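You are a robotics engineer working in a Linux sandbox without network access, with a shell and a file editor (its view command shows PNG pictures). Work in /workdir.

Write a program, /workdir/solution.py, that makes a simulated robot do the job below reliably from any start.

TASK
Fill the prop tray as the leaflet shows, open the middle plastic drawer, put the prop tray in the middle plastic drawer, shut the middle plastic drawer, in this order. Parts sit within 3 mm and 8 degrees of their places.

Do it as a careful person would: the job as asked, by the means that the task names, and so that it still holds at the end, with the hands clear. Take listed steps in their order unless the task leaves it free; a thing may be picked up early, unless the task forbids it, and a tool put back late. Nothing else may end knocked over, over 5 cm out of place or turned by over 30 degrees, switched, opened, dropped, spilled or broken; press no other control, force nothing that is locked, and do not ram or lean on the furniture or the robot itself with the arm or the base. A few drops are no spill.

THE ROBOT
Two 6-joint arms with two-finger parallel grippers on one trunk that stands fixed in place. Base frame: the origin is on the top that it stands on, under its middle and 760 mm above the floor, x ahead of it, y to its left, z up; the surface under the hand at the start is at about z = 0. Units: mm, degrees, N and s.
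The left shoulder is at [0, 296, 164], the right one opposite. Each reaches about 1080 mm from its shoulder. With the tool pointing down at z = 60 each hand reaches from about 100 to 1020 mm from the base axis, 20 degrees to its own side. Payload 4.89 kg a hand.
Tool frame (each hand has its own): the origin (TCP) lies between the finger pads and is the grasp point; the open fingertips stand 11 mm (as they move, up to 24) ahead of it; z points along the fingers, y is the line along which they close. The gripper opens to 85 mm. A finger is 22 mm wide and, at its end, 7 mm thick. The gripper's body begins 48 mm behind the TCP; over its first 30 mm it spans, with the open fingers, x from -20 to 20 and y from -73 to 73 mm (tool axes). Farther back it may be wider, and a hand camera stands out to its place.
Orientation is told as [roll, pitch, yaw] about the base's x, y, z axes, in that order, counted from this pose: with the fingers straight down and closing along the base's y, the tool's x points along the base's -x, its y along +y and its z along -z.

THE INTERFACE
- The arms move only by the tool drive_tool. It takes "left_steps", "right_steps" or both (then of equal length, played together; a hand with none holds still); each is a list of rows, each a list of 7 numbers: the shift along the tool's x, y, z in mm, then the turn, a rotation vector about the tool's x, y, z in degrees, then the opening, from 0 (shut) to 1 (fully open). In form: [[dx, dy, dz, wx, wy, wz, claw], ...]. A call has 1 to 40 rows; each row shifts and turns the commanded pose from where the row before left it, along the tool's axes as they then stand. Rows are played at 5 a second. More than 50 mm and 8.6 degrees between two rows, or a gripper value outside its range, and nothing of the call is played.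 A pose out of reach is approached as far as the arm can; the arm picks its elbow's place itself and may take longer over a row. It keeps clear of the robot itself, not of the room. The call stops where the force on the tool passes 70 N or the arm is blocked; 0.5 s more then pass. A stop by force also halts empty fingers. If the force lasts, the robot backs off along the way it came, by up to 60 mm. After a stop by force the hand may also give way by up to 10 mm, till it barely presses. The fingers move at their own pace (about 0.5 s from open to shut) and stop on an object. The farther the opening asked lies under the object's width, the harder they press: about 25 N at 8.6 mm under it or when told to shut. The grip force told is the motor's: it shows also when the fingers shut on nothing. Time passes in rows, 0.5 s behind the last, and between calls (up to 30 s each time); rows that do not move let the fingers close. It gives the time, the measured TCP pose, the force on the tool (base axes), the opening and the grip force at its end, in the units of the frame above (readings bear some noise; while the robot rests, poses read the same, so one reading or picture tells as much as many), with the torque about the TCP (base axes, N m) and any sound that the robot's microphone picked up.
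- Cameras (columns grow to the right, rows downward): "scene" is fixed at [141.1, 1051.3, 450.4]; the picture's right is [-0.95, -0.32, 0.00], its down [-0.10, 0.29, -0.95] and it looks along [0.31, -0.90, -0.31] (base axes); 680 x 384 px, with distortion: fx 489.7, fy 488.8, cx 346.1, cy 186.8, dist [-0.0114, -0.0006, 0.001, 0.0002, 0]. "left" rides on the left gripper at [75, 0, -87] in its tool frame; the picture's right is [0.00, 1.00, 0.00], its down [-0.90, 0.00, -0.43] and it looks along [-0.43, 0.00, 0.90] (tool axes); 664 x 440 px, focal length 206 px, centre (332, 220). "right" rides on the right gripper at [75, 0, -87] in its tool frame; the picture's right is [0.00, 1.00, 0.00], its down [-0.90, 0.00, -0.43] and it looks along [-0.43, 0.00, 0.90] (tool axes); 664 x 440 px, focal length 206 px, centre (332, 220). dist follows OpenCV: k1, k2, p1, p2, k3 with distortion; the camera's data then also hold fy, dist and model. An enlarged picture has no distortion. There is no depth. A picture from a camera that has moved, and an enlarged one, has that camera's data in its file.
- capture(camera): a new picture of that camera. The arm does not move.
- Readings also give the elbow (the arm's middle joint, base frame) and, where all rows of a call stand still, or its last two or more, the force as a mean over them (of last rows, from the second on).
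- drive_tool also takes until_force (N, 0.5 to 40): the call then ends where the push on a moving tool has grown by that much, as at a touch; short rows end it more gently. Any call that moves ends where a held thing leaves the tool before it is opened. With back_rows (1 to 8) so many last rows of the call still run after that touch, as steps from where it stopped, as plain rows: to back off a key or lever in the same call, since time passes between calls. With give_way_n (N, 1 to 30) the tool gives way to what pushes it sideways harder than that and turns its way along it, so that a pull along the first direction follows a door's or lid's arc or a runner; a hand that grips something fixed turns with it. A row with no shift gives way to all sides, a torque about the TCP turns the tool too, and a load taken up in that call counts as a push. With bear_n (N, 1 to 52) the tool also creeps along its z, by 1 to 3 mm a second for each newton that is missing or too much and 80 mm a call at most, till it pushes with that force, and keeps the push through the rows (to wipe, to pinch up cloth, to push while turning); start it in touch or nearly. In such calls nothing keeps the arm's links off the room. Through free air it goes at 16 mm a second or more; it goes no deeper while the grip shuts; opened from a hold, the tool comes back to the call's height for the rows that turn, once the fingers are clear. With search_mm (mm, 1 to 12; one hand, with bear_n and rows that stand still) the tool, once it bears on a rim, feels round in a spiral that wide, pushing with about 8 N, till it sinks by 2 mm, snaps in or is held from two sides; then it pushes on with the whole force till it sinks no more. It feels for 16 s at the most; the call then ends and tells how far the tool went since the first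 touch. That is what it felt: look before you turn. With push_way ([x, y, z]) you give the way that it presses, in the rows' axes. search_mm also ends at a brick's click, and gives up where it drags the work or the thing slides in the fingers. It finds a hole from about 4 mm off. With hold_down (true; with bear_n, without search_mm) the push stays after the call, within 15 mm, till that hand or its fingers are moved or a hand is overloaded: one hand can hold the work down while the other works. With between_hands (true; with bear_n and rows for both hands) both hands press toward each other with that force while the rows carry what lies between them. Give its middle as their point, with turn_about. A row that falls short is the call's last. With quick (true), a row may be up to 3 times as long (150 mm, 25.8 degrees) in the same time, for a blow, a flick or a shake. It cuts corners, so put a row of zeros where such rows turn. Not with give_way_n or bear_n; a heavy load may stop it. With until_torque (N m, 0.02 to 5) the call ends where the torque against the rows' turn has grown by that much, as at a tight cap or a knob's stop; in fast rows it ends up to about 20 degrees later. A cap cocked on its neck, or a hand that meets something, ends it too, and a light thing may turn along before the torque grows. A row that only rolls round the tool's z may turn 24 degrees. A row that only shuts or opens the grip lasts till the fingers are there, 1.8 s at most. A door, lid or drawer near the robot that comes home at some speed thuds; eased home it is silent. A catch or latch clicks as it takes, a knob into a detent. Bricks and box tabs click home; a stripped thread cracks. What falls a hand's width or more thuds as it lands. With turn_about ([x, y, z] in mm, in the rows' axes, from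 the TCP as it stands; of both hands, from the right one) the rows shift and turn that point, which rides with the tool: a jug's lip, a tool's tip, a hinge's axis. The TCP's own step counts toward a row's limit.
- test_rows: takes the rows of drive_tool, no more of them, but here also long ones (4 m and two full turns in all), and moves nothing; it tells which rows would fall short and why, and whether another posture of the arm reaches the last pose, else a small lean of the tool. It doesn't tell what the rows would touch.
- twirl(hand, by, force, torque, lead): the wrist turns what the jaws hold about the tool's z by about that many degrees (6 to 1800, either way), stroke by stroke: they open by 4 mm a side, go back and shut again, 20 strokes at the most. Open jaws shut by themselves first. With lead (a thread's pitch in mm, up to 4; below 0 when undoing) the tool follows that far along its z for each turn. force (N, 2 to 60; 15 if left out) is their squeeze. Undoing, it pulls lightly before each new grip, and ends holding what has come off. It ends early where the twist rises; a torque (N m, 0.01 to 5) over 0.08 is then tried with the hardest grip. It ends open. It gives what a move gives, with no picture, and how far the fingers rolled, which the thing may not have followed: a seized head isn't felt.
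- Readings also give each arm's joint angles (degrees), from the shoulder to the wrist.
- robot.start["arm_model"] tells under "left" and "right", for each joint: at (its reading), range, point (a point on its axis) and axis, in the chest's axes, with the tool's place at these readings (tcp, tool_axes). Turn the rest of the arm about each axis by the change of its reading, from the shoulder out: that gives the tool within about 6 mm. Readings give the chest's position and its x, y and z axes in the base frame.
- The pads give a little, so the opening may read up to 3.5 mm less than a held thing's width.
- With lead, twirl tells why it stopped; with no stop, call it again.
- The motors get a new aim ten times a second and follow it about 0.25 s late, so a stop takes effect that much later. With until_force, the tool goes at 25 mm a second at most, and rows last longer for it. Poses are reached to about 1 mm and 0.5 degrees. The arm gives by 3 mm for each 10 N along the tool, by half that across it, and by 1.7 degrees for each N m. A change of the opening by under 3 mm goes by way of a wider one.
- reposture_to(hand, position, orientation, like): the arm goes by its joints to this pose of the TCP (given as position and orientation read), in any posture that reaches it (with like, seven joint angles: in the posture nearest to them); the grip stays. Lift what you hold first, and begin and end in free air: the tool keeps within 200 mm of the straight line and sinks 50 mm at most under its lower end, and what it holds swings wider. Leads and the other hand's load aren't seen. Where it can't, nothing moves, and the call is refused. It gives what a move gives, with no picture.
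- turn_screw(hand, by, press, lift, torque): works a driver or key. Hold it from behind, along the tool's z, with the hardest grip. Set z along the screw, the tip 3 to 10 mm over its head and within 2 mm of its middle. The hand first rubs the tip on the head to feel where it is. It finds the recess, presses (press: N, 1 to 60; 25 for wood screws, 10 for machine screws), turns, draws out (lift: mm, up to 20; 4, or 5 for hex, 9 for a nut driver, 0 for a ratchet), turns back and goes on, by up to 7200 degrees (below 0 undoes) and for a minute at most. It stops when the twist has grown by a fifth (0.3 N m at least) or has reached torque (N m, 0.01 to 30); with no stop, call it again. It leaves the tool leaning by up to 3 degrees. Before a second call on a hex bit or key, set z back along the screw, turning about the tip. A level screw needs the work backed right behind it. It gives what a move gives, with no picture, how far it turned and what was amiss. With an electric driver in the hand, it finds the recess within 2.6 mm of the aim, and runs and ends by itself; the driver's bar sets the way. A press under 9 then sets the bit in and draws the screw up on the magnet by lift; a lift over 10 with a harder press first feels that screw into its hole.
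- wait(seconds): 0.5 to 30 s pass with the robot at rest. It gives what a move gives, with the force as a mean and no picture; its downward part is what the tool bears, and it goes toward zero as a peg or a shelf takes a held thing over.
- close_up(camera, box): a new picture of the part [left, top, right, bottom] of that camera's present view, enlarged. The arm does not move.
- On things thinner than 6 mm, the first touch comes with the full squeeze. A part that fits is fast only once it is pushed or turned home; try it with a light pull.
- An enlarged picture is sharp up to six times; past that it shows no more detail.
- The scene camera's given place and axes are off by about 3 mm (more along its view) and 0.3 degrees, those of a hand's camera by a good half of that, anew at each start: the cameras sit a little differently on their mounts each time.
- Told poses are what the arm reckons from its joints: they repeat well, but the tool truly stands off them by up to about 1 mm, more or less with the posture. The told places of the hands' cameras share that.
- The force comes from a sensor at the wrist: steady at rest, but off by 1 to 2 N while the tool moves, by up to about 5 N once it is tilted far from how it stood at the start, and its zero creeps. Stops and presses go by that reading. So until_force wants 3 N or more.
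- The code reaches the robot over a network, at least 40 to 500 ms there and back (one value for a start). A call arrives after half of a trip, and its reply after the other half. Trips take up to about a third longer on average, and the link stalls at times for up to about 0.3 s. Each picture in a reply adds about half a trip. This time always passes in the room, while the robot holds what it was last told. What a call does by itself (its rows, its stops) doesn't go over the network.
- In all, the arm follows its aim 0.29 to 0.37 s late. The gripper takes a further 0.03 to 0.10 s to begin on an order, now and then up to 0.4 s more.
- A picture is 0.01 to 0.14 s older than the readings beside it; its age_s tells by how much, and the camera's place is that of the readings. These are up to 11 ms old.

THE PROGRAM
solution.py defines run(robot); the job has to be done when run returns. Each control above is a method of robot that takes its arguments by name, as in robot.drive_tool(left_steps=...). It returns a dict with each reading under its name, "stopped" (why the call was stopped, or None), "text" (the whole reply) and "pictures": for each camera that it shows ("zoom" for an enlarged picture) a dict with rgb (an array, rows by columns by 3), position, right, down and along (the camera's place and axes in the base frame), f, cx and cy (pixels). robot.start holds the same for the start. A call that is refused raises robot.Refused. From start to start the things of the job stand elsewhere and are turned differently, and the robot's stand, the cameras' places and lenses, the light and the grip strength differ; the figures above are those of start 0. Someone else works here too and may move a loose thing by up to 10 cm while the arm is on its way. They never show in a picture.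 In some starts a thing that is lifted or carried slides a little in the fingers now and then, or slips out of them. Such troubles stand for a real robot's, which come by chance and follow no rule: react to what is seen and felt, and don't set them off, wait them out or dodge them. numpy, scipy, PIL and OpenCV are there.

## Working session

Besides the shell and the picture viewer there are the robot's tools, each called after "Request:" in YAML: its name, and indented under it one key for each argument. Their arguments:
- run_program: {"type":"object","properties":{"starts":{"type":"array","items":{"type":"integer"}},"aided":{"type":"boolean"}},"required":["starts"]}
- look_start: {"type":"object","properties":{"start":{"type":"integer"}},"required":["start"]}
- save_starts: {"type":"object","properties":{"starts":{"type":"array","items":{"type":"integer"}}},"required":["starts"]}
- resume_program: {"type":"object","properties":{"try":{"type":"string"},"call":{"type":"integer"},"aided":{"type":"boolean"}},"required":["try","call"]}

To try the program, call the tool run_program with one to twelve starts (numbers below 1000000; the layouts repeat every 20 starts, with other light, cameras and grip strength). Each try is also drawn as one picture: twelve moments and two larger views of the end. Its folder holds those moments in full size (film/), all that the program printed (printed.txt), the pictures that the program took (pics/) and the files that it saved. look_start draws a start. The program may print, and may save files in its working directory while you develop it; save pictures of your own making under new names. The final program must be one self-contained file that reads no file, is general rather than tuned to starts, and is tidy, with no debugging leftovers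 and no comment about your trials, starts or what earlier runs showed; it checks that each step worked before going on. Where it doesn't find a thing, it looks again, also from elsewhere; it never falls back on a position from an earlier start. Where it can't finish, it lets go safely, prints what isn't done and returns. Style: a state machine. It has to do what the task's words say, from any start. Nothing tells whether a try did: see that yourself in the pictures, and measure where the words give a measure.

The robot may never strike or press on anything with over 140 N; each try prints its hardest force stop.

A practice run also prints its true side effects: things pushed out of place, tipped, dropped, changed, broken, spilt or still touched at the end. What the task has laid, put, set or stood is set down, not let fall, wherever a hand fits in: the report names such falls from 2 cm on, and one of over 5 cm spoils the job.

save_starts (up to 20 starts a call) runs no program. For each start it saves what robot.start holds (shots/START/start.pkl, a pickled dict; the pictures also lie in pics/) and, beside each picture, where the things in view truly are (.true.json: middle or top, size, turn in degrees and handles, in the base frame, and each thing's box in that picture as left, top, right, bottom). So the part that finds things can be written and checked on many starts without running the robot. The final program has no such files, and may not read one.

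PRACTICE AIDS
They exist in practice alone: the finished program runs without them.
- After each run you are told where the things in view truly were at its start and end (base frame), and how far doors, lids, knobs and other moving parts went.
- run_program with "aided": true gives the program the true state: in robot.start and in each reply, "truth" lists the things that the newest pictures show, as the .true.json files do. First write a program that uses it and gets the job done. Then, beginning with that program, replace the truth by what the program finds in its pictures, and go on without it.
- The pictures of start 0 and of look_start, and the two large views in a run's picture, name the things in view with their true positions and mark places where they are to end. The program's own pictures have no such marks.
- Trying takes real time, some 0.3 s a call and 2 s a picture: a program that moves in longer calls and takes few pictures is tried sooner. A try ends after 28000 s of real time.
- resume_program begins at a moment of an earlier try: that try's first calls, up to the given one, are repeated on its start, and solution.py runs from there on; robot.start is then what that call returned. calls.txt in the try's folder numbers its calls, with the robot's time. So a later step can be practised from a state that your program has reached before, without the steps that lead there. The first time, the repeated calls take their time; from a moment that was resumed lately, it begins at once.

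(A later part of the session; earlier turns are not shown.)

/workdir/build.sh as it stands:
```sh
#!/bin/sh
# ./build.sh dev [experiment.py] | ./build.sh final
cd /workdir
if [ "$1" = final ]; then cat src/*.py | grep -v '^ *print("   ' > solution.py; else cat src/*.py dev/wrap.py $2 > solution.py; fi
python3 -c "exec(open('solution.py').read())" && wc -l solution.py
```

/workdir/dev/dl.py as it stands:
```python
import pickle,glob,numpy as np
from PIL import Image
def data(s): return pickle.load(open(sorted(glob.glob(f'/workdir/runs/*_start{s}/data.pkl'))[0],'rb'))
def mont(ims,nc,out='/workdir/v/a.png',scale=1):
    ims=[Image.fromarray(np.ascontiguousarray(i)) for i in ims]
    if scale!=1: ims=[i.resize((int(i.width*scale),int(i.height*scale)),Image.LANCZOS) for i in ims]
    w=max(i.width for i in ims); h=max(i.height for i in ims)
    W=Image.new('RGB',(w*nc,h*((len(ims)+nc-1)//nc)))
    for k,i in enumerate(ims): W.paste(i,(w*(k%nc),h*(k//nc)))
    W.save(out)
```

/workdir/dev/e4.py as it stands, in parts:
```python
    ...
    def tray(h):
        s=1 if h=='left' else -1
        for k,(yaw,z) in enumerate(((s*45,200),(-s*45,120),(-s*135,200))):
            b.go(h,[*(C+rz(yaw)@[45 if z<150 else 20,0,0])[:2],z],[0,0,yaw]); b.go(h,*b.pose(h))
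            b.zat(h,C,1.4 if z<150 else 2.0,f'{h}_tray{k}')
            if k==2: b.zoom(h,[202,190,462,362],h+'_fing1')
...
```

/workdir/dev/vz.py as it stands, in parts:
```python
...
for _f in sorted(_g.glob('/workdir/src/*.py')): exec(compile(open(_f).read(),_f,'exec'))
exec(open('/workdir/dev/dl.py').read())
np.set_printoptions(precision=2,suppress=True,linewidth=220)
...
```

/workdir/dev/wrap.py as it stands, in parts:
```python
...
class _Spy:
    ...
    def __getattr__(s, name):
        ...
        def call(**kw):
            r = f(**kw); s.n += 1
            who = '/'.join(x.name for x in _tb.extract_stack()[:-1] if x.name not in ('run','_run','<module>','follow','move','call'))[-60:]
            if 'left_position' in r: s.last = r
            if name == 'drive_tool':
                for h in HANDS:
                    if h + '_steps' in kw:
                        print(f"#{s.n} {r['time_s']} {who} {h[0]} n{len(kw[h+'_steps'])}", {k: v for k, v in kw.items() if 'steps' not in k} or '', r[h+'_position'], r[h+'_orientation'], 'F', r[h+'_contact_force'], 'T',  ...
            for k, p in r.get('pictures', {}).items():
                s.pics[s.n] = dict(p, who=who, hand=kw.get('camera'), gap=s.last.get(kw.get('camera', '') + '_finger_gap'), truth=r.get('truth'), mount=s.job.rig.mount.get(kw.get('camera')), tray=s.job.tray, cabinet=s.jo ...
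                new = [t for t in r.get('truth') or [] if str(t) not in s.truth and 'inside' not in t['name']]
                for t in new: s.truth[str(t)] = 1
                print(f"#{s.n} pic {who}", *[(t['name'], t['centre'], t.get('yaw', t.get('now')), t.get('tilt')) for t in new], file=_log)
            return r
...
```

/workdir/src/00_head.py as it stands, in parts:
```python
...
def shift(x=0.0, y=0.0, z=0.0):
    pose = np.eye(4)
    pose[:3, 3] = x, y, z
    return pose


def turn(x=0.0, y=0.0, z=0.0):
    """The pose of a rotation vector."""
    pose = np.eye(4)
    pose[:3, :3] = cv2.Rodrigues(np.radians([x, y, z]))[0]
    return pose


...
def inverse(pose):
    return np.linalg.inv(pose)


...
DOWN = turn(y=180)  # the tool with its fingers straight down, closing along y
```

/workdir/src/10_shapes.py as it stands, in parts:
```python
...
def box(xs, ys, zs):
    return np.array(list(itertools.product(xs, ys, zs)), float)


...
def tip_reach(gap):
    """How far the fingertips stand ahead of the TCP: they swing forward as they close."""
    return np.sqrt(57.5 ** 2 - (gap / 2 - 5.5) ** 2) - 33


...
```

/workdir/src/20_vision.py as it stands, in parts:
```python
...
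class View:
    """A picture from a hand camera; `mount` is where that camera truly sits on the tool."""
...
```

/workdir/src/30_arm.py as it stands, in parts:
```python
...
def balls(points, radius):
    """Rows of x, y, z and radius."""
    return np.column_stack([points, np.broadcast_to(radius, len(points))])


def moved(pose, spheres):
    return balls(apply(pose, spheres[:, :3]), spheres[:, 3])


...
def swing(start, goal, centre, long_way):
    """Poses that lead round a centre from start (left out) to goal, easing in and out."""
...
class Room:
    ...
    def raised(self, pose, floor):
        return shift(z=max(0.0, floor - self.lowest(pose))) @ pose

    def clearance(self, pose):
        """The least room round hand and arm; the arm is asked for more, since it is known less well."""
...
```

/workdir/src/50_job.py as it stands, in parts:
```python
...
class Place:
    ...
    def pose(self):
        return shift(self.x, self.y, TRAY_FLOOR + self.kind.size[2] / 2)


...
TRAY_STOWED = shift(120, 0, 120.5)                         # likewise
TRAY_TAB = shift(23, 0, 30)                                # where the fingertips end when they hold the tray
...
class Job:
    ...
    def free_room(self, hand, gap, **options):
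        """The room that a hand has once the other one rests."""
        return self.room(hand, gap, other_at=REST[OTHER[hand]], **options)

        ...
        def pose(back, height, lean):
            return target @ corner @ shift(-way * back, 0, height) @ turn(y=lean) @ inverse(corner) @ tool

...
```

```bash
cd /workdir && cat > lg.sh <<'E'
#!/bin/sh
sed -e 's/; the commanded pose.*//; s/the force on the tool changed by as much as was asked/FORCE/; s/ T \[[^]]*\]//; s/stopped in row/ROW/; s/ ([a-z]* hand)//; s/{.until_force.: \([0-9.]*\)}/uf\1/; s/, / /g; s/put_in_place/put/' /workdir/runs/$1/log.txt | cut -c1-${2:-210}
E
chmod +x lg.sh; ./lg.sh 007_start9 | sed -n '14,112p'
```

```text
#14 24.4 _run_module_as_main/_run_code/pick/bring/park/travel l n11  [380.1 429.7 399.6] [0.0 0.0 0.0] F [0.8 -0.7 1.0] gap 85.1 0.2 
#15 28.1 _run_module_as_main/_run_code/pick/bring/travel r n15  [504.2 32.1 99.7] [-0.1 0.1 88.3] F [-0.7 0.9 0.4] gap 85.1 0.1 
#16 pic _run_module_as_main/_run_code/pick/sight/look
#17 29.8 _run_module_as_main/_run_code/pick r n4  [504.6 29.5 90.2] [0.0 0.1 88.3] F [-0.8 1.2 0.6] gap 23.0 0.0 
#18 32.5 _run_module_as_main/_run_code/pick/feel_to r n10 uf5.0 [504.2 29.5 42.3] [0.0 0.1 88.3] F [0.2 -0.5 0.1] gap 23.0 0.1 
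#19 34.0 _run_module_as_main/_run_code/pick/grip/rest r n2  [504.2 29.4 42.3] [0.1 -0.4 88.3] F [-0.4 0.5 0.0] gap 2.9 20.0 
#20 35.2 _run_module_as_main/_run_code/pick r n2  [504.0 29.2 54.3] [0.1 -0.4 88.3] F [0.0 0.2 0.4] gap 2.9 20.1 
#21 36.7 _run_module_as_main/_run_code/pick r n4  [504.1 28.6 110.2] [0.1 -0.4 88.3] F [-0.3 0.1 0.2] gap 2.9 19.7 
#22 40.1 _run_module_as_main/_run_code/put r n13  [259.4 21.5 101.9] [0.2 -0.3 160.2] F [-0.1 0.6 -0.2] gap 2.9 19.7 
#23 pic _run_module_as_main/_run_code/put/look ('long divider' [459.0 32.0 22.0] -92.0 0) ('long divider' [258.0 22.0 82.0] -20.0 0) ('short divider' [549.0 30.0 22.0] -92.0 0)
   held long divider [ 1.67 -0.05  0.   -0.   -0.    0.05  1.    0.33]
#24 42.7 _run_module_as_main/_run_code/put/slot_in/feel_to r n9 uf5.0 [256.9 21.1 61.7] [0.0 -3.6 159.9] F [0.0 0.3 0.3] gap 2.9 20.5 
#25 44.7 _run_module_as_main/_run_code/put/slot_in/feel_to r n6 uf4 [257.8 21.3 51.1] [0.1 -3.6 159.9] F [-0.3 0.0 0.3] gap 2.9 20.0 
#26 46.2 _run_module_as_main/_run_code/put/slot_in r n4  [260.9 20.5 52.3] [0.3 -4.0 159.8] F [-0.2 0.7 0.3] gap 2.9 19.8 
#27 48.5 _run_module_as_main/_run_code/put/slot_in/feel_to r n8 uf8 [260.1 20.4 44.8] [0.1 -0.4 159.8] F [-0.3 -0.1 0.1] gap 2.9 19.8 
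#28 51.5 _run_module_as_main/_run_code/put/slot_in r n11 uf8 [259.3 21.0 34.4] [0.0 -0.3 160.1] F [0.1 -0.1 0.6] gap 2.9 20.0 ROW 11: FORCE
   depth 2.1000000000000156
#29 52.6 dule_as_main/_run_code/put/slot_in/let_go/grip/rest r n2  [258.6 20.9 34.1] [0.0 -0.3 160.1] F [-1.1 0.2 0.6] gap 9.9 0.1 
#30 54.6 _run_module_as_main/_run_code/put/slot_in/let_go r n6  [259.0 20.7 89.1] [0.0 -0.3 160.1] F [-0.3 0.6 -0.4] gap 9.9 0.1 
#31 56.3 _run_module_as_main/_run_code/inspect/bring/grip/rest r n2  [259.0 20.7 89.1] [0.0 -0.3 160.1] F [0.0 0.5 0.3] gap 84.8 0.0 
#32 58.2 _run_module_as_main/_run_code/inspect/bring/travel r n6  [253.6 -7.8 170.9] [0.3 0.0 160.1] F [-0.7 0.7 -0.1] gap 84.8 0.1 
#33 pic _run_module_as_main/_run_code/inspect/look ('prop tray' [287.0 -20.0 28.0] -20.0 0) ('long divider' [258.0 22.0 14.0] -20.0 0)
   sits long divider [-0.08  0.37 -0.13  0.98]
#34 61.8 _run_module_as_main/_run_code/pick/bring/travel r n13  [459.9 33.5 99.6] [-0.1 0.2 88.2] F [-0.7 0.1 -0.3] gap 84.8 0.1 
#35 pic _run_module_as_main/_run_code/pick/sight/look
#36 63.5 _run_module_as_main/_run_code/pick r n4  [459.9 30.6 90.3] [0.1 -0.3 88.2] F [-0.3 -0.5 0.6] gap 22.7 0.0 
#37 66.2 _run_module_as_main/_run_code/pick/feel_to r n10 uf5.0 [458.3 30.3 42.9] [-0.1 0.2 88.2] F [-0.5 0.0 0.3] gap 22.7 0.1 
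#38 67.5 _run_module_as_main/_run_code/pick/grip/rest r n2  [458.4 30.2 42.8] [-0.1 0.2 88.2] F [-0.6 -0.2 0.1] gap 2.9 20.1 
#39 68.7 _run_module_as_main/_run_code/pick r n2  [458.2 30.3 54.2] [0.0 0.2 88.2] F [-0.8 0.6 0.3] gap 2.9 20.1 
#40 70.7 _run_module_as_main/_run_code/pick r n4  [458.2 31.0 110.1] [-0.1 0.2 88.2] F [-0.4 0.3 -0.1] gap 0.0 20.0 ROW 4: the held thing left the tool
PICK: ROW 4: the held thing left the tool
#41 pic _run_module_as_main/_run_code/recover/look ('long divider' [458.0 33.0 22.0] -92.0 0)
#42 72.5 _run_module_as_main/_run_code/recover/grip/rest r n2  [458.2 31.0 109.9] [-0.1 0.2 88.2] F [0.0 -0.1 -0.4] gap 85.1 0.0 
#43 pic _run_module_as_main/_run_code/recover/look
#44 77.0 _run_module_as_main/_run_code/survey/park/travel r n18  [399.8 -380.3 399.8] [0.2 0.1 -0.1] F [0.1 0.4 -0.5] gap 85.1 0.1 
#45 79.5 _run_module_as_main/_run_code/survey/travel l n9  [339.3 240.1 400.1] [0.0 0.0 0.0] F [1.0 -0.6 0.9] gap 85.1 0.1 
#46 pic _run_module_as_main/_run_code/survey/look
#47 82.2 _run_module_as_main/_run_code/survey/travel l n9  [561.0 214.5 400.2] [0.0 0.0 0.0] F [-0.3 -0.5 0.4] gap 85.1 0.0 
#48 pic _run_module_as_main/_run_code/survey/look
#49 84.4 _run_module_as_main/_run_code/survey/travel r n7  [339.5 -240.4 399.3] [-0.3 0.1 0.3] F [-0.2 0.0 -0.1] gap 85.1 0.1 
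#50 pic _run_module_as_main/_run_code/survey/look
#51 87.1 _run_module_as_main/_run_code/survey/travel r n9  [560.2 -215.2 400.7] [-0.2 -0.2 -0.2] F [-0.2 0.0 0.0] gap 85.1 0.1 
#52 pic _run_module_as_main/_run_code/survey/look
#53 pic _run_module_as_main/_run_code/survey/look
#54 93.5 _run_module_as_main/_run_code/inspect/bring/park/travel l n11  [380.0 429.9 400.5] [0.0 0.0 0.0] F [0.5 -0.8 0.8] gap 85.1 0.0 
#55 97.0 _run_module_as_main/_run_code/inspect/bring/travel r n14  [322.2 -22.2 169.5] [-0.1 0.0 -0.3] F [0.0 0.0 -0.2] gap 85.1 0.0 
#56 pic _run_module_as_main/_run_code/inspect/look
   sits long divider [-0.02 -3.86  0.01  0.1 ]
#57 100.9 _run_module_as_main/_run_code/pick/bring/travel r n15  [458.9 33.6 99.3] [0.0 0.1 88.4] F [-0.1 0.3 -0.1] gap 85.1 0.1 
#58 pic _run_module_as_main/_run_code/pick/sight/look
#59 102.6 _run_module_as_main/_run_code/pick r n4  [457.8 32.4 90.4] [0.0 0.1 88.4] F [-0.2 -0.1 0.4] gap 23.0 0.0 
#60 105.3 _run_module_as_main/_run_code/pick/feel_to r n10 uf5.0 [457.8 32.8 42.6] [0.0 0.1 88.4] F [-0.2 0.3 -0.1] gap 23.0 0.0 
#61 106.7 _run_module_as_main/_run_code/pick/grip/rest r n2  [457.8 32.8 42.6] [0.0 0.1 88.4] F [0.1 0.1 -0.1] gap 2.9 20.3 
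#62 107.8 _run_module_as_main/_run_code/pick r n2  [457.8 32.7 54.8] [0.0 0.1 88.4] F [-0.5 0.1 -0.7] gap 2.9 20.1 
#63 109.3 _run_module_as_main/_run_code/pick r n4  [457.8 32.8 109.5] [0.0 0.1 88.4] F [-0.5 0.5 0.4] gap 2.9 20.0 
#64 112.5 _run_module_as_main/_run_code/put r n12  [238.5 -33.2 102.1] [-0.4 0.2 159.9] F [-0.8 0.5 -0.6] gap 2.9 20.1 
#65 pic _run_module_as_main/_run_code/put/look ('long divider' [239.0 -33.0 82.0] -20.0 0) ('short divider' [548.0 29.0 22.0] -92.0 0)
   held long divider [ 0.49  0.1  -0.   -0.   -0.   -0.05  1.    0.34]
#66 115.2 _run_module_as_main/_run_code/put/slot_in/feel_to r n9 uf5.0 [237.2 -33.8 62.1] [0.4 -3.1 160.1] F [0.1 0.5 -0.1] gap 2.9 20.4 
#67 117.3 _run_module_as_main/_run_code/put/slot_in/feel_to r n6 uf4 [237.4 -33.4 51.8] [-0.2 -3.1 160.7] F [-0.5 -0.2 -0.2] gap 2.9 20.7 
#68 118.8 _run_module_as_main/_run_code/put/slot_in r n4  [241.5 -33.9 51.9] [-0.3 -3.1 160.2] F [-0.5 0.2 0.1] gap 2.9 20.3 
#69 121.0 _run_module_as_main/_run_code/put/slot_in/feel_to r n7 uf8 [238.8 -34.0 45.8] [0.2 0.0 160.1] F [-0.5 0.2 -0.3] gap 2.9 19.1 
#70 123.9 _run_module_as_main/_run_code/put/slot_in r n11 uf8 [239.4 -33.6 34.4] [0.2 0.1 160.1] F [-1.0 0.2 0.3] gap 2.9 19.9 ROW 11: FORCE
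   depth 1.7999999999999758
#71 125.7 dule_as_main/_run_code/put/slot_in/let_go/grip/rest r n2  [239.4 -33.6 34.4] [0.2 0.1 160.2] F [-0.6 0.4 -0.6] gap 9.9 0.0 
#72 127.6 _run_module_as_main/_run_code/put/slot_in/let_go r n6  [238.8 -33.7 89.9] [0.2 0.1 160.2] F [-0.6 0.2 -0.3] gap 9.9 0.1 
#73 129.2 _run_module_as_main/_run_code/inspect/bring/grip/rest r n2  [238.8 -33.7 89.8] [0.2 0.1 160.2] F [-1.0 0.2 -0.5] gap 85.1 0.1 
#74 131.1 _run_module_as_main/_run_code/inspect/bring/travel r n6  [254.1 -9.6 170.1] [-0.3 -0.2 160.1] F [-0.8 0.3 -0.2] gap 85.1 0.1 
#75 pic _run_module_as_main/_run_code/inspect/look ('long divider' [240.0 -33.0 14.0] -20.0 0) ('long divider' [258.0 21.0 14.0] -20.0 0)
   sits long divider [-0.05  0.16  0.    1.  ]
#76 134.6 _run_module_as_main/_run_code/pick/bring/travel r n13  [549.3 30.8 100.3] [-0.1 0.0 88.3] F [-0.7 0.1 -0.2] gap 85.1 0.0 
#77 pic _run_module_as_main/_run_code/pick/sight/look
#78 136.3 _run_module_as_main/_run_code/pick r n4  [547.8 28.9 90.1] [-0.1 0.0 88.3] F [-0.4 0.1 0.4] gap 23.0 0.0 
#79 139.0 _run_module_as_main/_run_code/pick/feel_to r n10 uf5.0 [547.8 28.8 41.8] [-0.1 -0.1 88.3] F [-0.4 -0.2 -0.1] gap 23.0 0.1 
#80 140.3 _run_module_as_main/_run_code/pick/grip/rest r n2  [547.8 28.8 41.8] [-0.1 -0.1 88.3] F [-0.5 -0.1 0.5] gap 2.9 20.1 
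#81 141.5 _run_module_as_main/_run_code/pick r n2  [547.8 28.7 53.7] [-0.1 -0.1 88.3] F [-0.5 0.1 -0.7] gap 2.9 20.3 
#82 143.0 _run_module_as_main/_run_code/pick r n4  [547.8 28.8 110.4] [0.2 0.0 88.3] F [-0.9 0.0 0.2] gap 2.9 19.8 
#83 146.4 _run_module_as_main/_run_code/put r n13  [337.3 -69.3 101.7] [-0.2 0.0 159.9] F [-0.4 0.7 -0.2] gap 2.9 20.1 
#84 pic _run_module_as_main/_run_code/put/look ('short divider' [337.0 -69.0 82.0] -20.0 0)
   held short divider [ 0.5  -0.06 -0.   -0.   -0.    0.03  1.    0.24]
#85 149.0 _run_module_as_main/_run_code/put/slot_in/feel_to r n9 uf5.0 [334.3 -69.3 61.2] [-0.3 -5.2 160.3] F [-0.7 -0.2 -0.5] gap 2.9 20.6 
#86 151.0 _run_module_as_main/_run_code/put/slot_in/feel_to r n6 uf4 [333.8 -68.3 50.5] [0.5 -5.3 160.3] F [-0.5 -1.2 0.1] gap 2.9 20.2 
#87 152.5 _run_module_as_main/_run_code/put/slot_in r n4  [337.5 -70.1 51.5] [-0.3 -5.3 160.3] F [-1.1 -0.3 0.1] gap 2.9 19.5 
#88 154.9 _run_module_as_main/_run_code/put/slot_in/feel_to r n8 uf8 [335.0 -69.4 47.8] [-0.3 -0.8 160.6] F [-0.3 0.4 -0.2] gap 2.9 19.6 ROW 8: FORCE
PLACE: ROW 8: FORCE
#89 pic _run_module_as_main/_run_code/recover/look ('short divider' [334.0 -69.0 29.0] -19.0 6)
#90 156.4 _run_module_as_main/_run_code/recover/grip/rest r n2  [336.3 -70.0 47.8] [-0.3 -0.8 160.6] F [-0.7 -0.7 0.0] gap 10.9 0.0 
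#91 157.9 _run_module_as_main/_run_code/recover r n4  [336.1 -69.9 100.4] [-0.4 -0.8 160.6] F [-0.9 -0.4 -0.8] gap 10.9 0.1 
#92 159.4 _run_module_as_main/_run_code/recover/grip/rest r n2  [336.2 -69.9 100.3] [-0.4 -0.8 160.6] F [-0.6 -0.5 -0.1] gap 85.1 0.0 
#93 pic _run_module_as_main/_run_code/recover/look ('long divider' [259.0 21.0 14.0] -20.0 0) ('short divider' [334.0 -68.0 23.0] -19.0 15)
#94 165.1 _run_module_as_main/_run_code/survey/park/travel r n24  [399.0 -379.4 401.1] [0.0 0.1 -0.3] F [-0.9 0.6 -0.2] gap 85.1 0.0 
#95 167.6 _run_module_as_main/_run_code/survey/travel l n9  [340.0 240.1 399.9] [0.0 0.0 0.0] F [0.1 0.0 -0.2] gap 85.1 0.0 
#96 pic _run_module_as_main/_run_code/survey/look
#97 170.3 _run_module_as_main/_run_code/survey/travel l n9  [560.1 214.6 399.6] [0.0 0.0 0.0] F [-0.6 -0.3 0.0] gap 85.1 0.1 
#98 pic _run_module_as_main/_run_code/survey/look
#99 172.5 _run_module_as_main/_run_code/survey/travel r n7  [339.7 -240.2 400.2] [-0.2 0.1 0.1] F [-0.2 -0.2 -0.2] gap 85.1 0.1 
#100 pic _run_module_as_main/_run_code/survey/look
#101 175.1 _run_module_as_main/_run_code/survey/travel r n9  [560.1 -214.1 399.4] [-0.1 -0.1 0.1] F [-0.4 -0.3 -0.7] gap 85.1 0.0 
#102 pic _run_module_as_main/_run_code/survey/look
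```

```bash
cd /workdir && sed -i "s/not in ('run','_run',/not in ('_run_module_as_main','_run_code','rest','look','run','_run',/" dev/wrap.py && sed -i 's/; s\/put_in_place\/put\//; s\/put_in_place\/put\/; s\/[_a-z]*main._run_code.\/\//' lg.sh; for s in 9 8 4; do echo == $s; ./lg.sh 007_start$s 260| grep -E -B1 -A1 '^[A-Z]' | grep -v '^--' | head -28; ./lg.sh 007_start$s | grep -E '^   (held|depth|slid|drawer|cpu)'; done; ./lg.sh 007_start9 | grep sits | tail -8;  ./lg.sh 007_start9 | tail -24
```

```text
== 9
#40 70.7 pick r n4  [458.2 31.0 110.1] [-0.1 0.2 88.2] F [-0.4 0.3 -0.1] gap 0.0 20.0 ROW 4: the held thing left the tool
PICK: ROW 4: the held thing left the tool
#41 pic recover/look ('long divider' [458.0 33.0 22.0] -92.0 0)
#88 154.9 put/slot_in/feel_to r n8 uf8 [335.0 -69.4 47.8] [-0.3 -0.8 160.6] F [-0.3 0.4 -0.2] gap 2.9 19.6 ROW 8: FORCE
PLACE: ROW 8: FORCE
#89 pic recover/look ('short divider' [334.0 -69.0 29.0] -19.0 6)
#181 339.9 put/set_down/feel_to r n13 uf5.0 [346.9 -44.8 51.2] [-0.1 -0.1 -19.2] F [0.0 0.5 2.1] gap 32.0 24.7 ROW 13: FORCE
PLACE: ROW 13: FORCE
#182 pic recover/look ('flat wooden bar' [347.0 -45.0 30.0] 161.0 0)
   held coffee pod [ 0.    0.   -0.   -0.   -0.    0.    0.    0.56]
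PLACE: the coffee pod is not to be seen in the fingers
#209 pic recover/look
#235 439.0 put/set_down/feel_to l n13 uf5.0 [326.1 -96.9 56.8] [-0.1 -0.3 160.8] F [0.6 -1.0 2.2] gap 50.9 24.5 ROW 13: FORCE
PLACE: ROW 13: FORCE
#236 pic recover/look ('toy lemon' [326.0 -97.0 39.0] 160.0 1)
#270 520.3 stow r n5  [308.3 -30.5 75.0] [-0.2 0.1 70.8] F [-0.7 0.5 -3.4] gap 6.1 24.4 
STOW: no way for the right hand
#271 524.9 withdraw/park/travel r n17  [398.2 -380.9 398.7] [0.3 0.0 -0.1] F [-0.2 0.4 -0.7] gap 85.1 0.1 
   held long divider [ 1.67 -0.05  0.   -0.   -0.    0.05  1.    0.33]
   depth 2.1000000000000156
   held long divider [ 0.49  0.1  -0.   -0.   -0.   -0.05  1.    0.34]
   depth 1.7999999999999758
   held short divider [ 0.5  -0.06 -0.   -0.   -0.    0.03  1.    0.24]
   held eggplant [ 0.92 -0.4  -0.03 -0.   -0.17 -0.01  0.95  0.62]
   held pepper [ 3.19 -0.03 -0.46 -0.01 -0.65  0.73  0.87  0.67]
   held carrot [-0.58  0.26  0.4   0.01 -0.33 -0.36  0.82  0.77]
   held wooden bar [-1.   -0.22 -0.61  0.   -0.12  0.11  0.9   0.34]
   held coffee pod [ 0.    0.   -0.   -0.   -0.    0.    0.    0.56]
   held lemon [ 0.42  0.32 -0.95  0.    0.19 -0.19  0.95  0.7 ]
   slid [-219.16    0.48   -4.3 ]
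   drawer [-0.13 -1.61  0.35  0.5 ]
== 8
#148 271.0 put/set_down/feel_to l n13 uf5.0 [273.1 -50.0 41.7] [0.3 0.0 -114.1] F [-0.2 -0.1 1.3] gap 31.8 42.0 ROW 13: FORCE
PLACE: ROW 13: FORCE
#149 pic recover/look ('flat wooden bar' [273.0 -50.0 20.0] 66.0 0)
   held coffee pod [ 0.   -0.    0.   -0.    0.   -0.    0.    0.59]
PLACE: the coffee pod is not to be seen in the fingers
#177 pic recover/look
#188 pic survey/look
SURVEY: the tray is not to be seen
#189 pic recover/look
#201 pic survey/look
SURVEY: the tray is not to be seen
#202 pic recover/look
#214 pic survey/look
SURVEY: the tray is not to be seen
#215 pic recover/look
#227 pic survey/look
SURVEY: the tray is not to be seen
#228 396.7 withdraw/park/travel r n10  [399.8 -379.9 400.6] [0.1 0.0 -0.2] F [0.5 -0.8 -0.8] gap 85.0 0.2 
   held long divider [-1.68 -0.24  0.    0.   -0.    0.14  1.    0.36]
   depth 1.90000000000002
   held long divider [-0.83  0.33  0.   -0.   -0.   -0.19  1.    0.35]
   depth 1.7000000000000313
   held short divider [ 0.18 -0.02  0.    0.   -0.    0.01  1.    0.25]
   depth 2.000000000000014
   held eggplant [-0.69 -0.47 -0.04 -0.   -0.19  0.19  0.97  0.66]
   held pepper [-0.9  -0.08 -0.44 -0.   -0.86  0.25  0.94  0.68]
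   held carrot [-0.37  0.14  0.77 -0.   -0.44  0.04  0.84  0.76]
   held wooden bar [-1.13  0.04 -0.59  0.   -0.13  0.04  0.5   0.34]
   held coffee pod [ 0.   -0.    0.   -0.    0.   -0.    0.    0.59]
== 4
#25 42.4 put/slot_in/feel_to r n5 uf4 [206.2 -51.2 60.3] [0.0 -2.5 49.3] F [-0.2 -0.1 1.5] gap 2.8 37.7 ROW 3: FORCE
PLACE: ROW 3: FORCE
#26 pic recover/look ('prop tray' [252.0 -41.0 28.0] 49.0 0) ('long divider' [207.0 -50.0 29.0] -131.0 3)
#91 160.1 put/set_down/feel_to r n13 uf5.0 [235.3 -62.2 41.2] [-0.5 0.1 49.1] F [0.4 -0.3 0.7] gap 31.2 42.7 ROW 13: FORCE
PLACE: ROW 13: FORCE
#92 pic recover/look ('long divider' [207.0 -49.0 23.0] -131.0 10) ('toy eggplant' [228.0 -73.0 23.0] 53.0 2)
#117 208.0 pick l n4  [690.8 -216.4 110.5] [0.2 0.2 -8.6] F [0.8 -0.7 -0.7] gap 42.8 42.7 
SET_ASIDE: no way for the left hand
#118 pic recover/look ('toy pepper' [681.0 -215.0 93.0] -9.0 0)
#120 pic recover/look ('toy pepper' [697.0 -217.0 22.0] -7.0 0)
SURVEY: no way for the left hand
#121 pic recover/look
#123 pic recover/look
SURVEY: no way for the left hand
#124 pic recover/look
#126 pic recover/look
SURVEY: no way for the left hand
WITHDRAW: no way for the left hand
  cpu 13.237299827000001
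   held long divider [-1.01  0.14 -0.   -0.    0.   -0.06  1.    0.34]
   held long divider [-0.27 -0.03 -0.    0.    0.    0.03  1.    0.35]
   depth 1.79999999999999
   held short divider [-0.86  0.11 -0.   -0.    0.   -0.06  1.    0.26]
   depth 1.8999999999999915
   held eggplant [ 0.32 -0.23  0.01 -0.   -0.24  0.12  0.94  0.64]
   sits eggplant [-0.06 -0.03  0.17  1.  ]
   sits pepper [1.69 0.63 0.94 0.93]
   sits wooden bar [ 1.03 -0.43  0.24  0.91]
   sits carrot [ 1.85 -1.47 -3.77  0.97]
   sits pepper [1.62 0.86 0.94 0.95]
   sits coffee pod [ 0.88 -0.8   0.    1.  ]
   sits eggplant [-0.02  0.09  0.38  1.  ]
   sits lemon [-1.07 -0.26  0.07  1.  ]
   sits eggplant [-0.02  0.09  0.38  1.  ]
   sits lemon [-1.07 -0.26  0.07  1.  ]
#254 470.1 open_drawer/slide_drawer/bring/grip/rest l n2  [322.5 -22.7 169.0] [0.2 -0.1 0.2] F [0.6 -0.1 1.0] gap 38.4 0.1 
#255 476.8 open_drawer/slide_drawer/bring/travel l n30  [654.4 -365.5 206.0] [69.9 0.1 -139.9] F [2.2 -1.4 3.9] gap 38.4 0.1 
#256 479.6 open_drawer/slide_drawer/feel_to l n10 uf5.0 [683.1 -397.8 189.7] [70.2 -0.1 -139.9] F [2.8 -1.3 2.4] gap 38.4 0.0 
#257 480.9 open_drawer/slide_drawer/grip/rest l n2  [683.0 -397.8 189.4] [70.5 -0.1 -139.9] F [1.7 -1.5 3.0] gap 10.2 25.1 
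#258 489.6 open_drawer/slide_drawer/feel_to l n40 uf20 [557.2 -247.1 189.4] [70.4 -0.1 -140.3] F [4.7 -4.5 7.8] gap 10.2 24.9 
#259 495.0 open_drawer/slide_drawer l n23 uf6 [542.5 -229.6 185.1] [70.1 -0.1 -140.1] F [5.2 -5.9 7.0] gap 10.2 24.6 
   slid [-219.16    0.48   -4.3 ]
#260 496.8 open_drawer/slide_drawer/grip/rest l n2  [542.6 -229.6 185.0] [70.2 0.1 -140.1] F [3.2 -1.8 3.3] gap 38.1 0.0 
#261 498.2 open_drawer/slide_drawer l n3  [514.7 -196.6 199.2] [69.3 0.0 -140.1] F [2.5 -1.8 2.7] gap 38.1 0.0 
#262 505.3 stow/bring/park/travel l n30  [377.8 429.4 400.5] [0.0 0.1 0.2] F [0.2 -1.5 -0.3] gap 85.1 0.1 
#263 508.1 stow/bring/travel r n10  [627.6 -331.1 330.8] [0.1 -0.4 -50.0] F [-1.6 0.0 -0.8] gap 84.8 0.1 
#264 pic stow/look ('middle plastic drawer' [664.0 -372.0 136.0] 210.0 None)
   drawer [-0.13 -1.61  0.35  0.5 ]
#265 512.8 stow/bring/travel r n19  [307.1 -30.7 126.6] [0.1 -0.4 70.9] F [-0.2 0.1 0.0] gap 84.8 0.0 
#266 pic stow/look
#267 514.9 stow r n6  [308.2 -30.3 93.5] [0.3 0.4 70.8] F [-0.8 -0.1 -0.3] gap 19.5 0.2 
#268 517.2 stow/feel_to r n8 uf5.0 [308.2 -30.1 54.8] [-0.1 0.1 70.8] F [-0.5 0.4 -0.7] gap 19.5 0.0 
#269 518.5 stow/grip/rest r n2  [308.2 -30.1 54.8] [-0.1 0.1 70.8] F [-0.8 0.4 -0.5] gap 6.1 24.3 
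#270 520.3 stow r n5  [308.3 -30.5 75.0] [-0.2 0.1 70.8] F [-0.7 0.5 -3.4] gap 6.1 24.4 
STOW: no way for the right hand
#271 524.9 withdraw/park/travel r n17  [398.2 -380.9 398.7] [0.3 0.0 -0.1] F [-0.2 0.4 -0.7] gap 85.1 0.1 
  cpu 30.753899253
```

```bash
cd /workdir && cat >> dev/vz.py <<'E'
def views(run): return pickle.load(open(f'/workdir/runs/{run}/views.pkl','rb'))
def mkview(p): return View(p,p['mount'],min(max(p['gap'],0),85))
E
cat > sv.py <<'E'
# sv.py ncols run:n,n,... | run:/who/
exec(open('/workdir/dev/dl.py').read())
import sys,cv2
ims=[]
for a in sys.argv[2:]:
    r,k=a.split(':'); P=pickle.load(open(f'/workdir/runs/{r}/views.pkl','rb'))
    for n in ([int(x) for x in k.split(',')] if k[0].isdigit() else [n for n in P if k in P[n]['who']]):
        im=np.array(P[n]['rgb']).astype(np.uint8).copy(); cv2.putText(im,f'{r} #{n}',(5,430),0,.6,(0,255,0),1); ims.append(im)
mont(ims,int(sys.argv[1]),scale=min(1,3/int(sys.argv[1])))
E
python3 sv.py 4 007_start9:put_in
```

```text
(no output)
```

View /workdir/v/a.png

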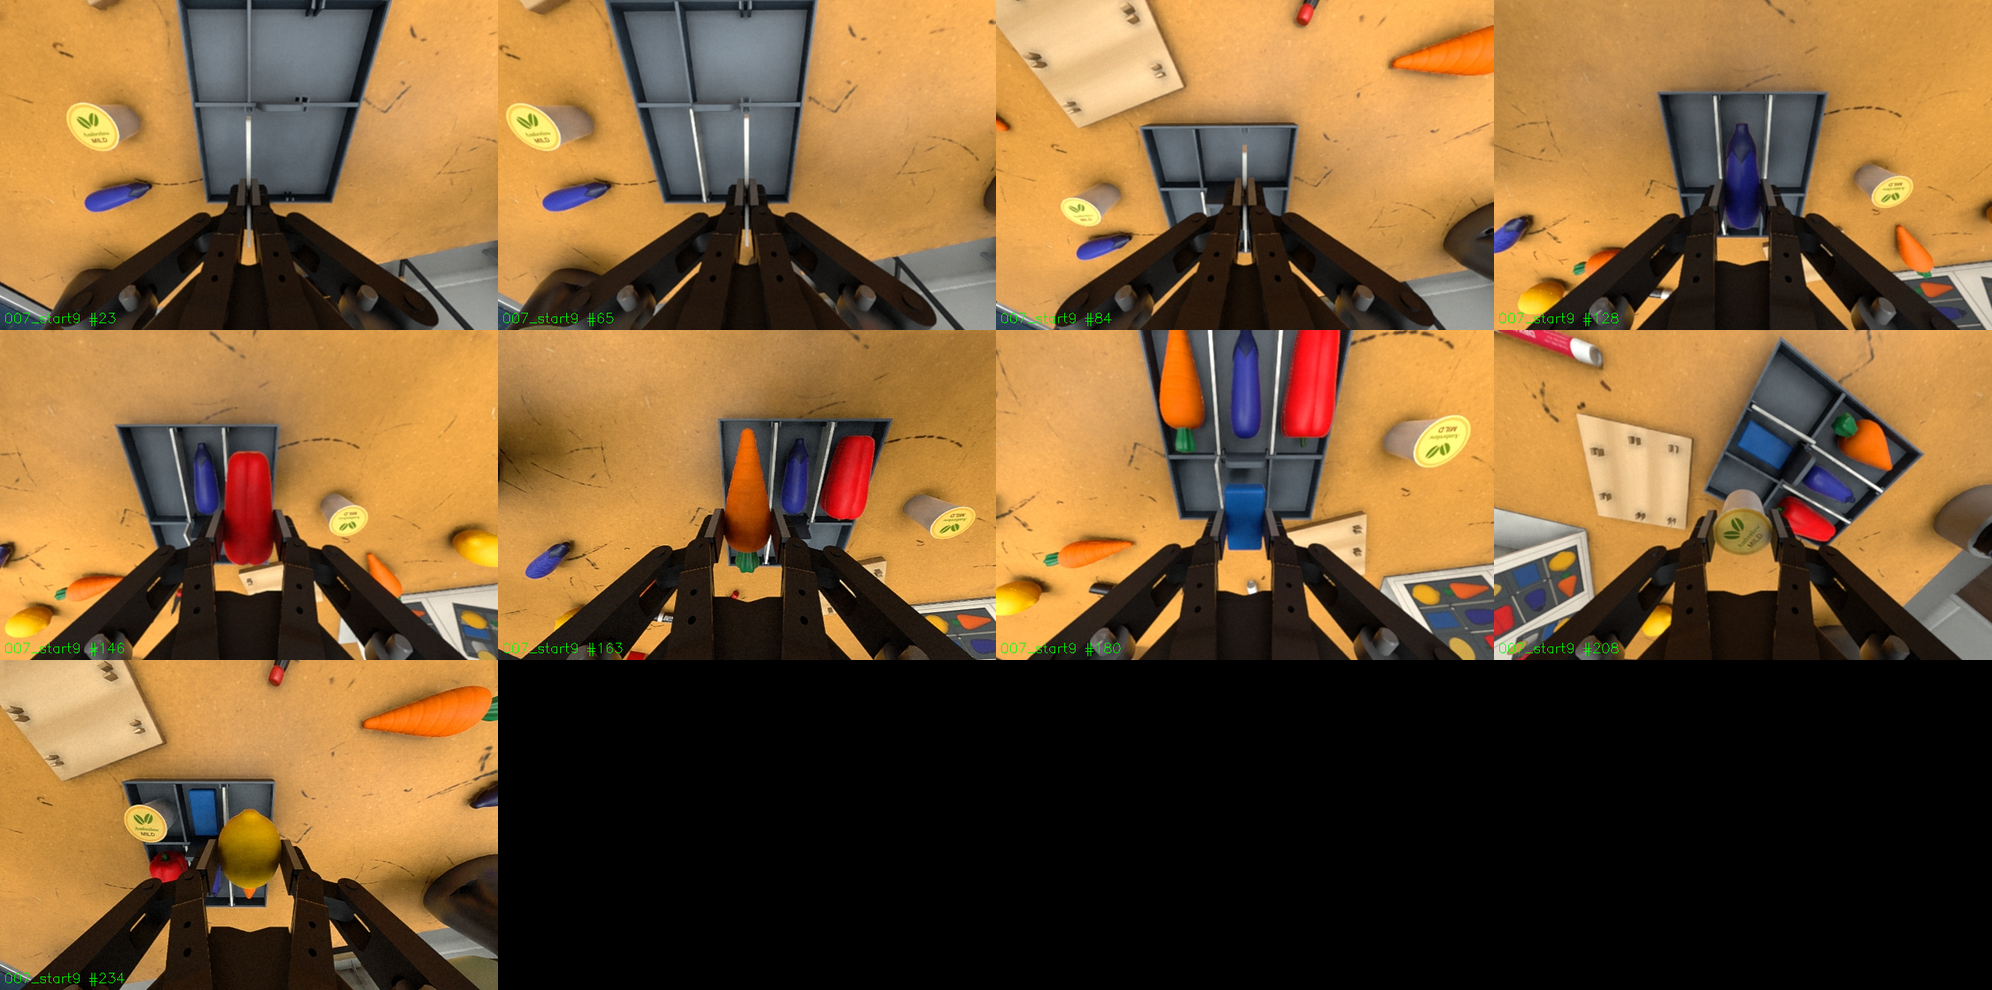

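```bash
cd /workdir && for s in 9 8; do ./lg.sh 007_start$s 600 | grep -E "pic.*(toy|pod|bar)|pick/grip" | sed -e 's/n2.*gap/gap/' | cut -c1-260; done; ./lg.sh 007_start8 | grep sits | tail -4
python3 - <<'E'
exec(open('/workdir/dev/vz.py').read())
ims=[]
for r in ('007_start9','007_start8','007_start4'):
    P=views(r)
    for n in [n for n in P if 'put_in' in P[n]['who']][:3]:
        ims.append(np.array(P[n]['rgb'])[125:245,302:362])
mont(ims,9,scale=3.6)
E
```

```text
#4 pic survey/calibrate ('prop tray' [288.0 -20.0 28.0] -20.0 0) ('long divider' [460.0 32.0 22.0] -92.0 0) ('long divider' [505.0 31.0 22.0] -92.0 0) ('short divider' [550.0 30.0 22.0] -92.0 0) ('toy carrot' [368.0 -301.0 20.0] -104.0 0) ('toy eggplant' [256.
#19 34.0 pick/grip/rest r gap 2.9 20.0 
#38 67.5 pick/grip/rest r gap 2.9 20.1 
#61 106.7 pick/grip/rest r gap 2.9 20.3 
#80 140.3 pick/grip/rest r gap 2.9 20.1 
#111 196.3 pick/grip/rest r gap 31.7 25.1 
#121 pic pick/sight/look ('toy eggplant' [356.0 242.0 16.0] 86.0 0)
#124 220.5 pick/grip/rest r gap 31.4 24.8 
#128 pic put/look ('toy eggplant' [250.0 -7.0 88.0] -19.0 1)
#135 pic inspect/look ('prop tray' [287.0 -21.0 28.0] -20.0 0) ('long divider' [258.0 20.0 14.0] -20.0 0) ('short divider' [334.0 -69.0 23.0] -19.0 15) ('toy eggplant' [249.0 -7.0 20.0] -19.0 0)
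#142 260.9 pick/grip/rest r gap 42.9 24.6 
#146 pic put/look ('toy pepper' [270.0 44.0 93.0] -20.0 1)
#153 pic inspect/look ('prop tray' [286.0 -25.0 28.0] -19.0 0) ('long divider' [238.0 -39.0 14.0] -19.0 0) ('long divider' [256.0 15.0 14.0] -19.0 0) ('short divider' [333.0 -72.0 23.0] -19.0 15) ('toy pepper' [268.0 43.0 26.0] -20.0 0) ('toy eggplant' [247.0 
#159 294.4 pick/grip/rest l gap 39.7 24.8 
#163 pic put/look ('toy carrot' [227.0 -66.0 91.0] -19.0 1)
#170 pic inspect/look ('prop tray' [287.0 -23.0 28.0] -19.0 0) ('long divider' [239.0 -36.0 14.0] -19.0 0) ('long divider' [257.0 18.0 14.0] -19.0 0) ('short divider' [334.0 -70.0 23.0] -19.0 15) ('toy pepper' [269.0 46.0 26.0] -20.0 0) ('toy carrot' [229.0 -6
#176 329.2 pick/grip/rest r gap 32.0 25.2 
#180 pic put/look ('flat wooden bar' [347.0 -45.0 80.0] 161.0 0)
#182 pic recover/look ('flat wooden bar' [347.0 -45.0 30.0] 161.0 0)
#186 pic recover/look ('short divider' [334.0 -70.0 23.0] -18.0 15) ('flat wooden bar' [347.0 -44.0 12.0] 161.0 0) ('toy carrot' [229.0 -66.0 24.0] -19.0 7)
#204 382.2 pick/grip/rest r gap 45.1 24.7 
#208 pic put/look ('coffee pod' [365.0 9.0 94.0] -115.0 1)
#211 pic recover/look ('coffee pod' [365.0 9.0 26.0] -114.0 0)
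#230 428.5 pick/grip/rest l gap 50.9 25.0 
#234 pic put/look ('toy lemon' [328.0 -99.0 98.0] 160.0 1)
#236 pic recover/look ('toy lemon' [326.0 -97.0 39.0] 160.0 1)
#240 pic recover/look ('toy lemon' [326.0 -97.0 29.0] 161.0 0)
#4 pic survey/calibrate ('prop tray' [300.0 5.0 28.0] -114.0 0) ('long divider' [473.0 50.0 22.0] -91.0 0) ('long divider' [518.0 49.0 22.0] -91.0 0) ('short divider' [563.0 48.0 22.0] -91.0 0) ('toy carrot' [381.0 -276.0 20.0] -20.0 0) ('toy eggplant' [259.0 
#19 32.4 pick/grip/rest r gap 2.8 36.2 
#38 62.8 pick/grip/rest r gap 2.8 36.9 
#57 93.2 pick/grip/rest r gap 2.8 36.3 
#76 128.1 pick/grip/rest r gap 31.1 42.0 
#81 pic put/look ('toy eggplant' [318.0 48.0 85.0] -113.0 1)
#88 pic inspect/look ('prop tray' [301.0 10.0 28.0] -114.0 0) ('long divider' [292.0 59.0 14.0] -114.0 0) ('long divider' [344.0 36.0 14.0] -114.0 0) ('toy eggplant' [318.0 47.0 20.0] -114.0 0)
#95 171.0 pick/grip/rest r gap 42.3 41.5 
#105 pic pick/sight/look ('toy pepper' [412.0 -205.0 22.0] -108.0 0)
#110 197.5 pick/grip/rest r gap 42.7 41.9 
#114 pic put/look ('toy pepper' [370.0 24.0 94.0] -114.0 0)
#121 pic inspect/look ('prop tray' [300.0 10.0 28.0] -113.0 0) ('long divider' [291.0 59.0 14.0] -113.0 0) ('long divider' [343.0 37.0 14.0] -113.0 0) ('short divider' [249.0 -38.0 14.0] -113.0 0) ('toy pepper' [369.0 24.0 26.0] -114.0 0) ('toy eggplant' [316.
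#126 225.5 pick/grip/rest r gap 39.5 41.3 
#130 pic put/look ('toy carrot' [263.0 69.0 91.0] -114.0 1)
#137 pic inspect/look ('prop tray' [300.0 10.0 28.0] -114.0 0) ('long divider' [290.0 60.0 14.0] -114.0 0) ('long divider' [342.0 36.0 14.0] -114.0 0) ('short divider' [248.0 -38.0 14.0] -114.0 0) ('toy carrot' [262.0 70.0 24.0] -114.0 0) ('toy pepper' [368.0 
#143 261.1 pick/grip/rest l gap 31.8 41.4 
#147 pic put/look ('flat wooden bar' [274.0 -50.0 79.0] 66.0 0) ('small screwdriver' [486.0 -153.0 7.0] -43.0 0)
#149 pic recover/look ('flat wooden bar' [273.0 -50.0 20.0] 66.0 0)
#153 pic recover/look ('prop tray' [299.0 11.0 28.0] -114.0 0) ('long divider' [289.0 60.0 14.0] -114.0 0) ('long divider' [342.0 37.0 14.0] -114.0 0) ('short divider' [247.0 -37.0 14.0] -114.0 0) ('toy carrot' [262.0 71.0 24.0] -114.0 0) ('toy pepper' [368.0 
#172 317.3 pick/grip/rest r gap 45.1 42.3 
#176 pic put/look ('coffee pod' [327.0 -72.0 93.0] 8.0 0)
#179 pic recover/look ('coffee pod' [327.0 -73.0 26.0] 9.0 0)
   sits wooden bar [ 1.81 -0.16 -0.23  0.98]
   sits carrot [ 0.82 -0.38 -2.2   0.89]
   sits eggplant [-0.08 -0.19  1.58  0.87]
   sits pepper [ 1.58 -0.06  0.73  0.96]
```

View /workdir/v/a.png

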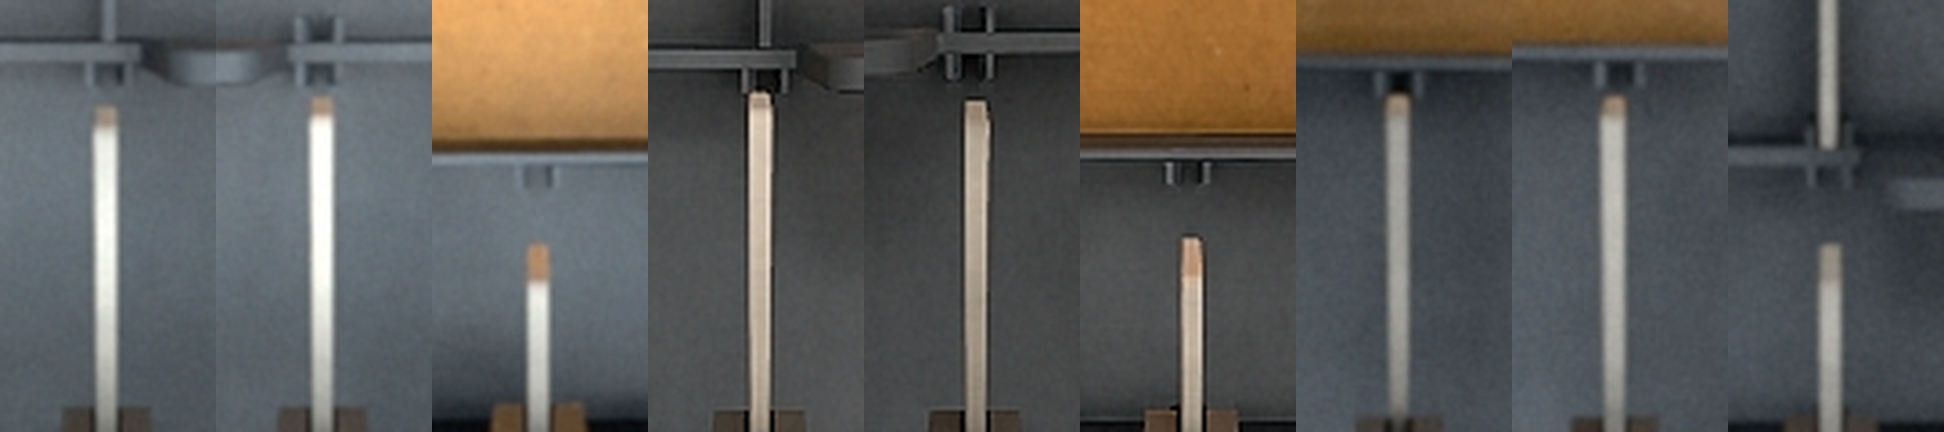

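```bash
cd /workdir
cat > dev/t18.py <<'E'
exec(open('dev/vz.py').read())
import types
s=9
st=pickle.load(open(f'shots/{s}/start.pkl','rb')); P=views('007_start9')[266]
j=Job(types.SimpleNamespace(start=st)); j.cabinet=P['cabinet']; j.leaflet=P['leaflet']; j.tray=P['tray']; j.drawer_out=210
body = balls(box(np.linspace(-92, 92, 7), np.linspace(-74, 74, 6), (15, 40)), 15)
tool = TRAY_TAB @ turn(z=90) @ DOWN @ shift(z=-tip_reach(6)); drawer=j.cabinet@shift(-210); end=drawer@TRAY_STOWED@turn(z=-90)
room=j.free_room('right',6,load=moved(inverse(tool),body)); a=shift(z=20)@j.tray@tool; b=shift(*-25 * drawer[:2, 0], 85) @ end @ tool
print(room.clearance(a),room.clearance(b),[room.clearance(shift(z=z)@b) for z in (20,40,60,100)])
for h in (208,308):
    print([round(room.clearance(p)) for p in swing(room.raised(a,h),room.raised(b,h),room.arm.base,False)])
E
python3 dev/t18.py
```

```text
60.87722204027364 9.373140954747782 [np.float64(8.0), np.float64(8.0), np.float64(10.26756814574776), np.float64(40.4544858419948)]
[76, 76, 76, 76, 76, 76, 55, 29, 19, 19, 19, 19, 19, 19, 19, 19, 8]
[76, 76, 76, 76, 76, 76, 76, 76, 76, 76, 76, 76, 76, 75, 60, 48, 43]
```

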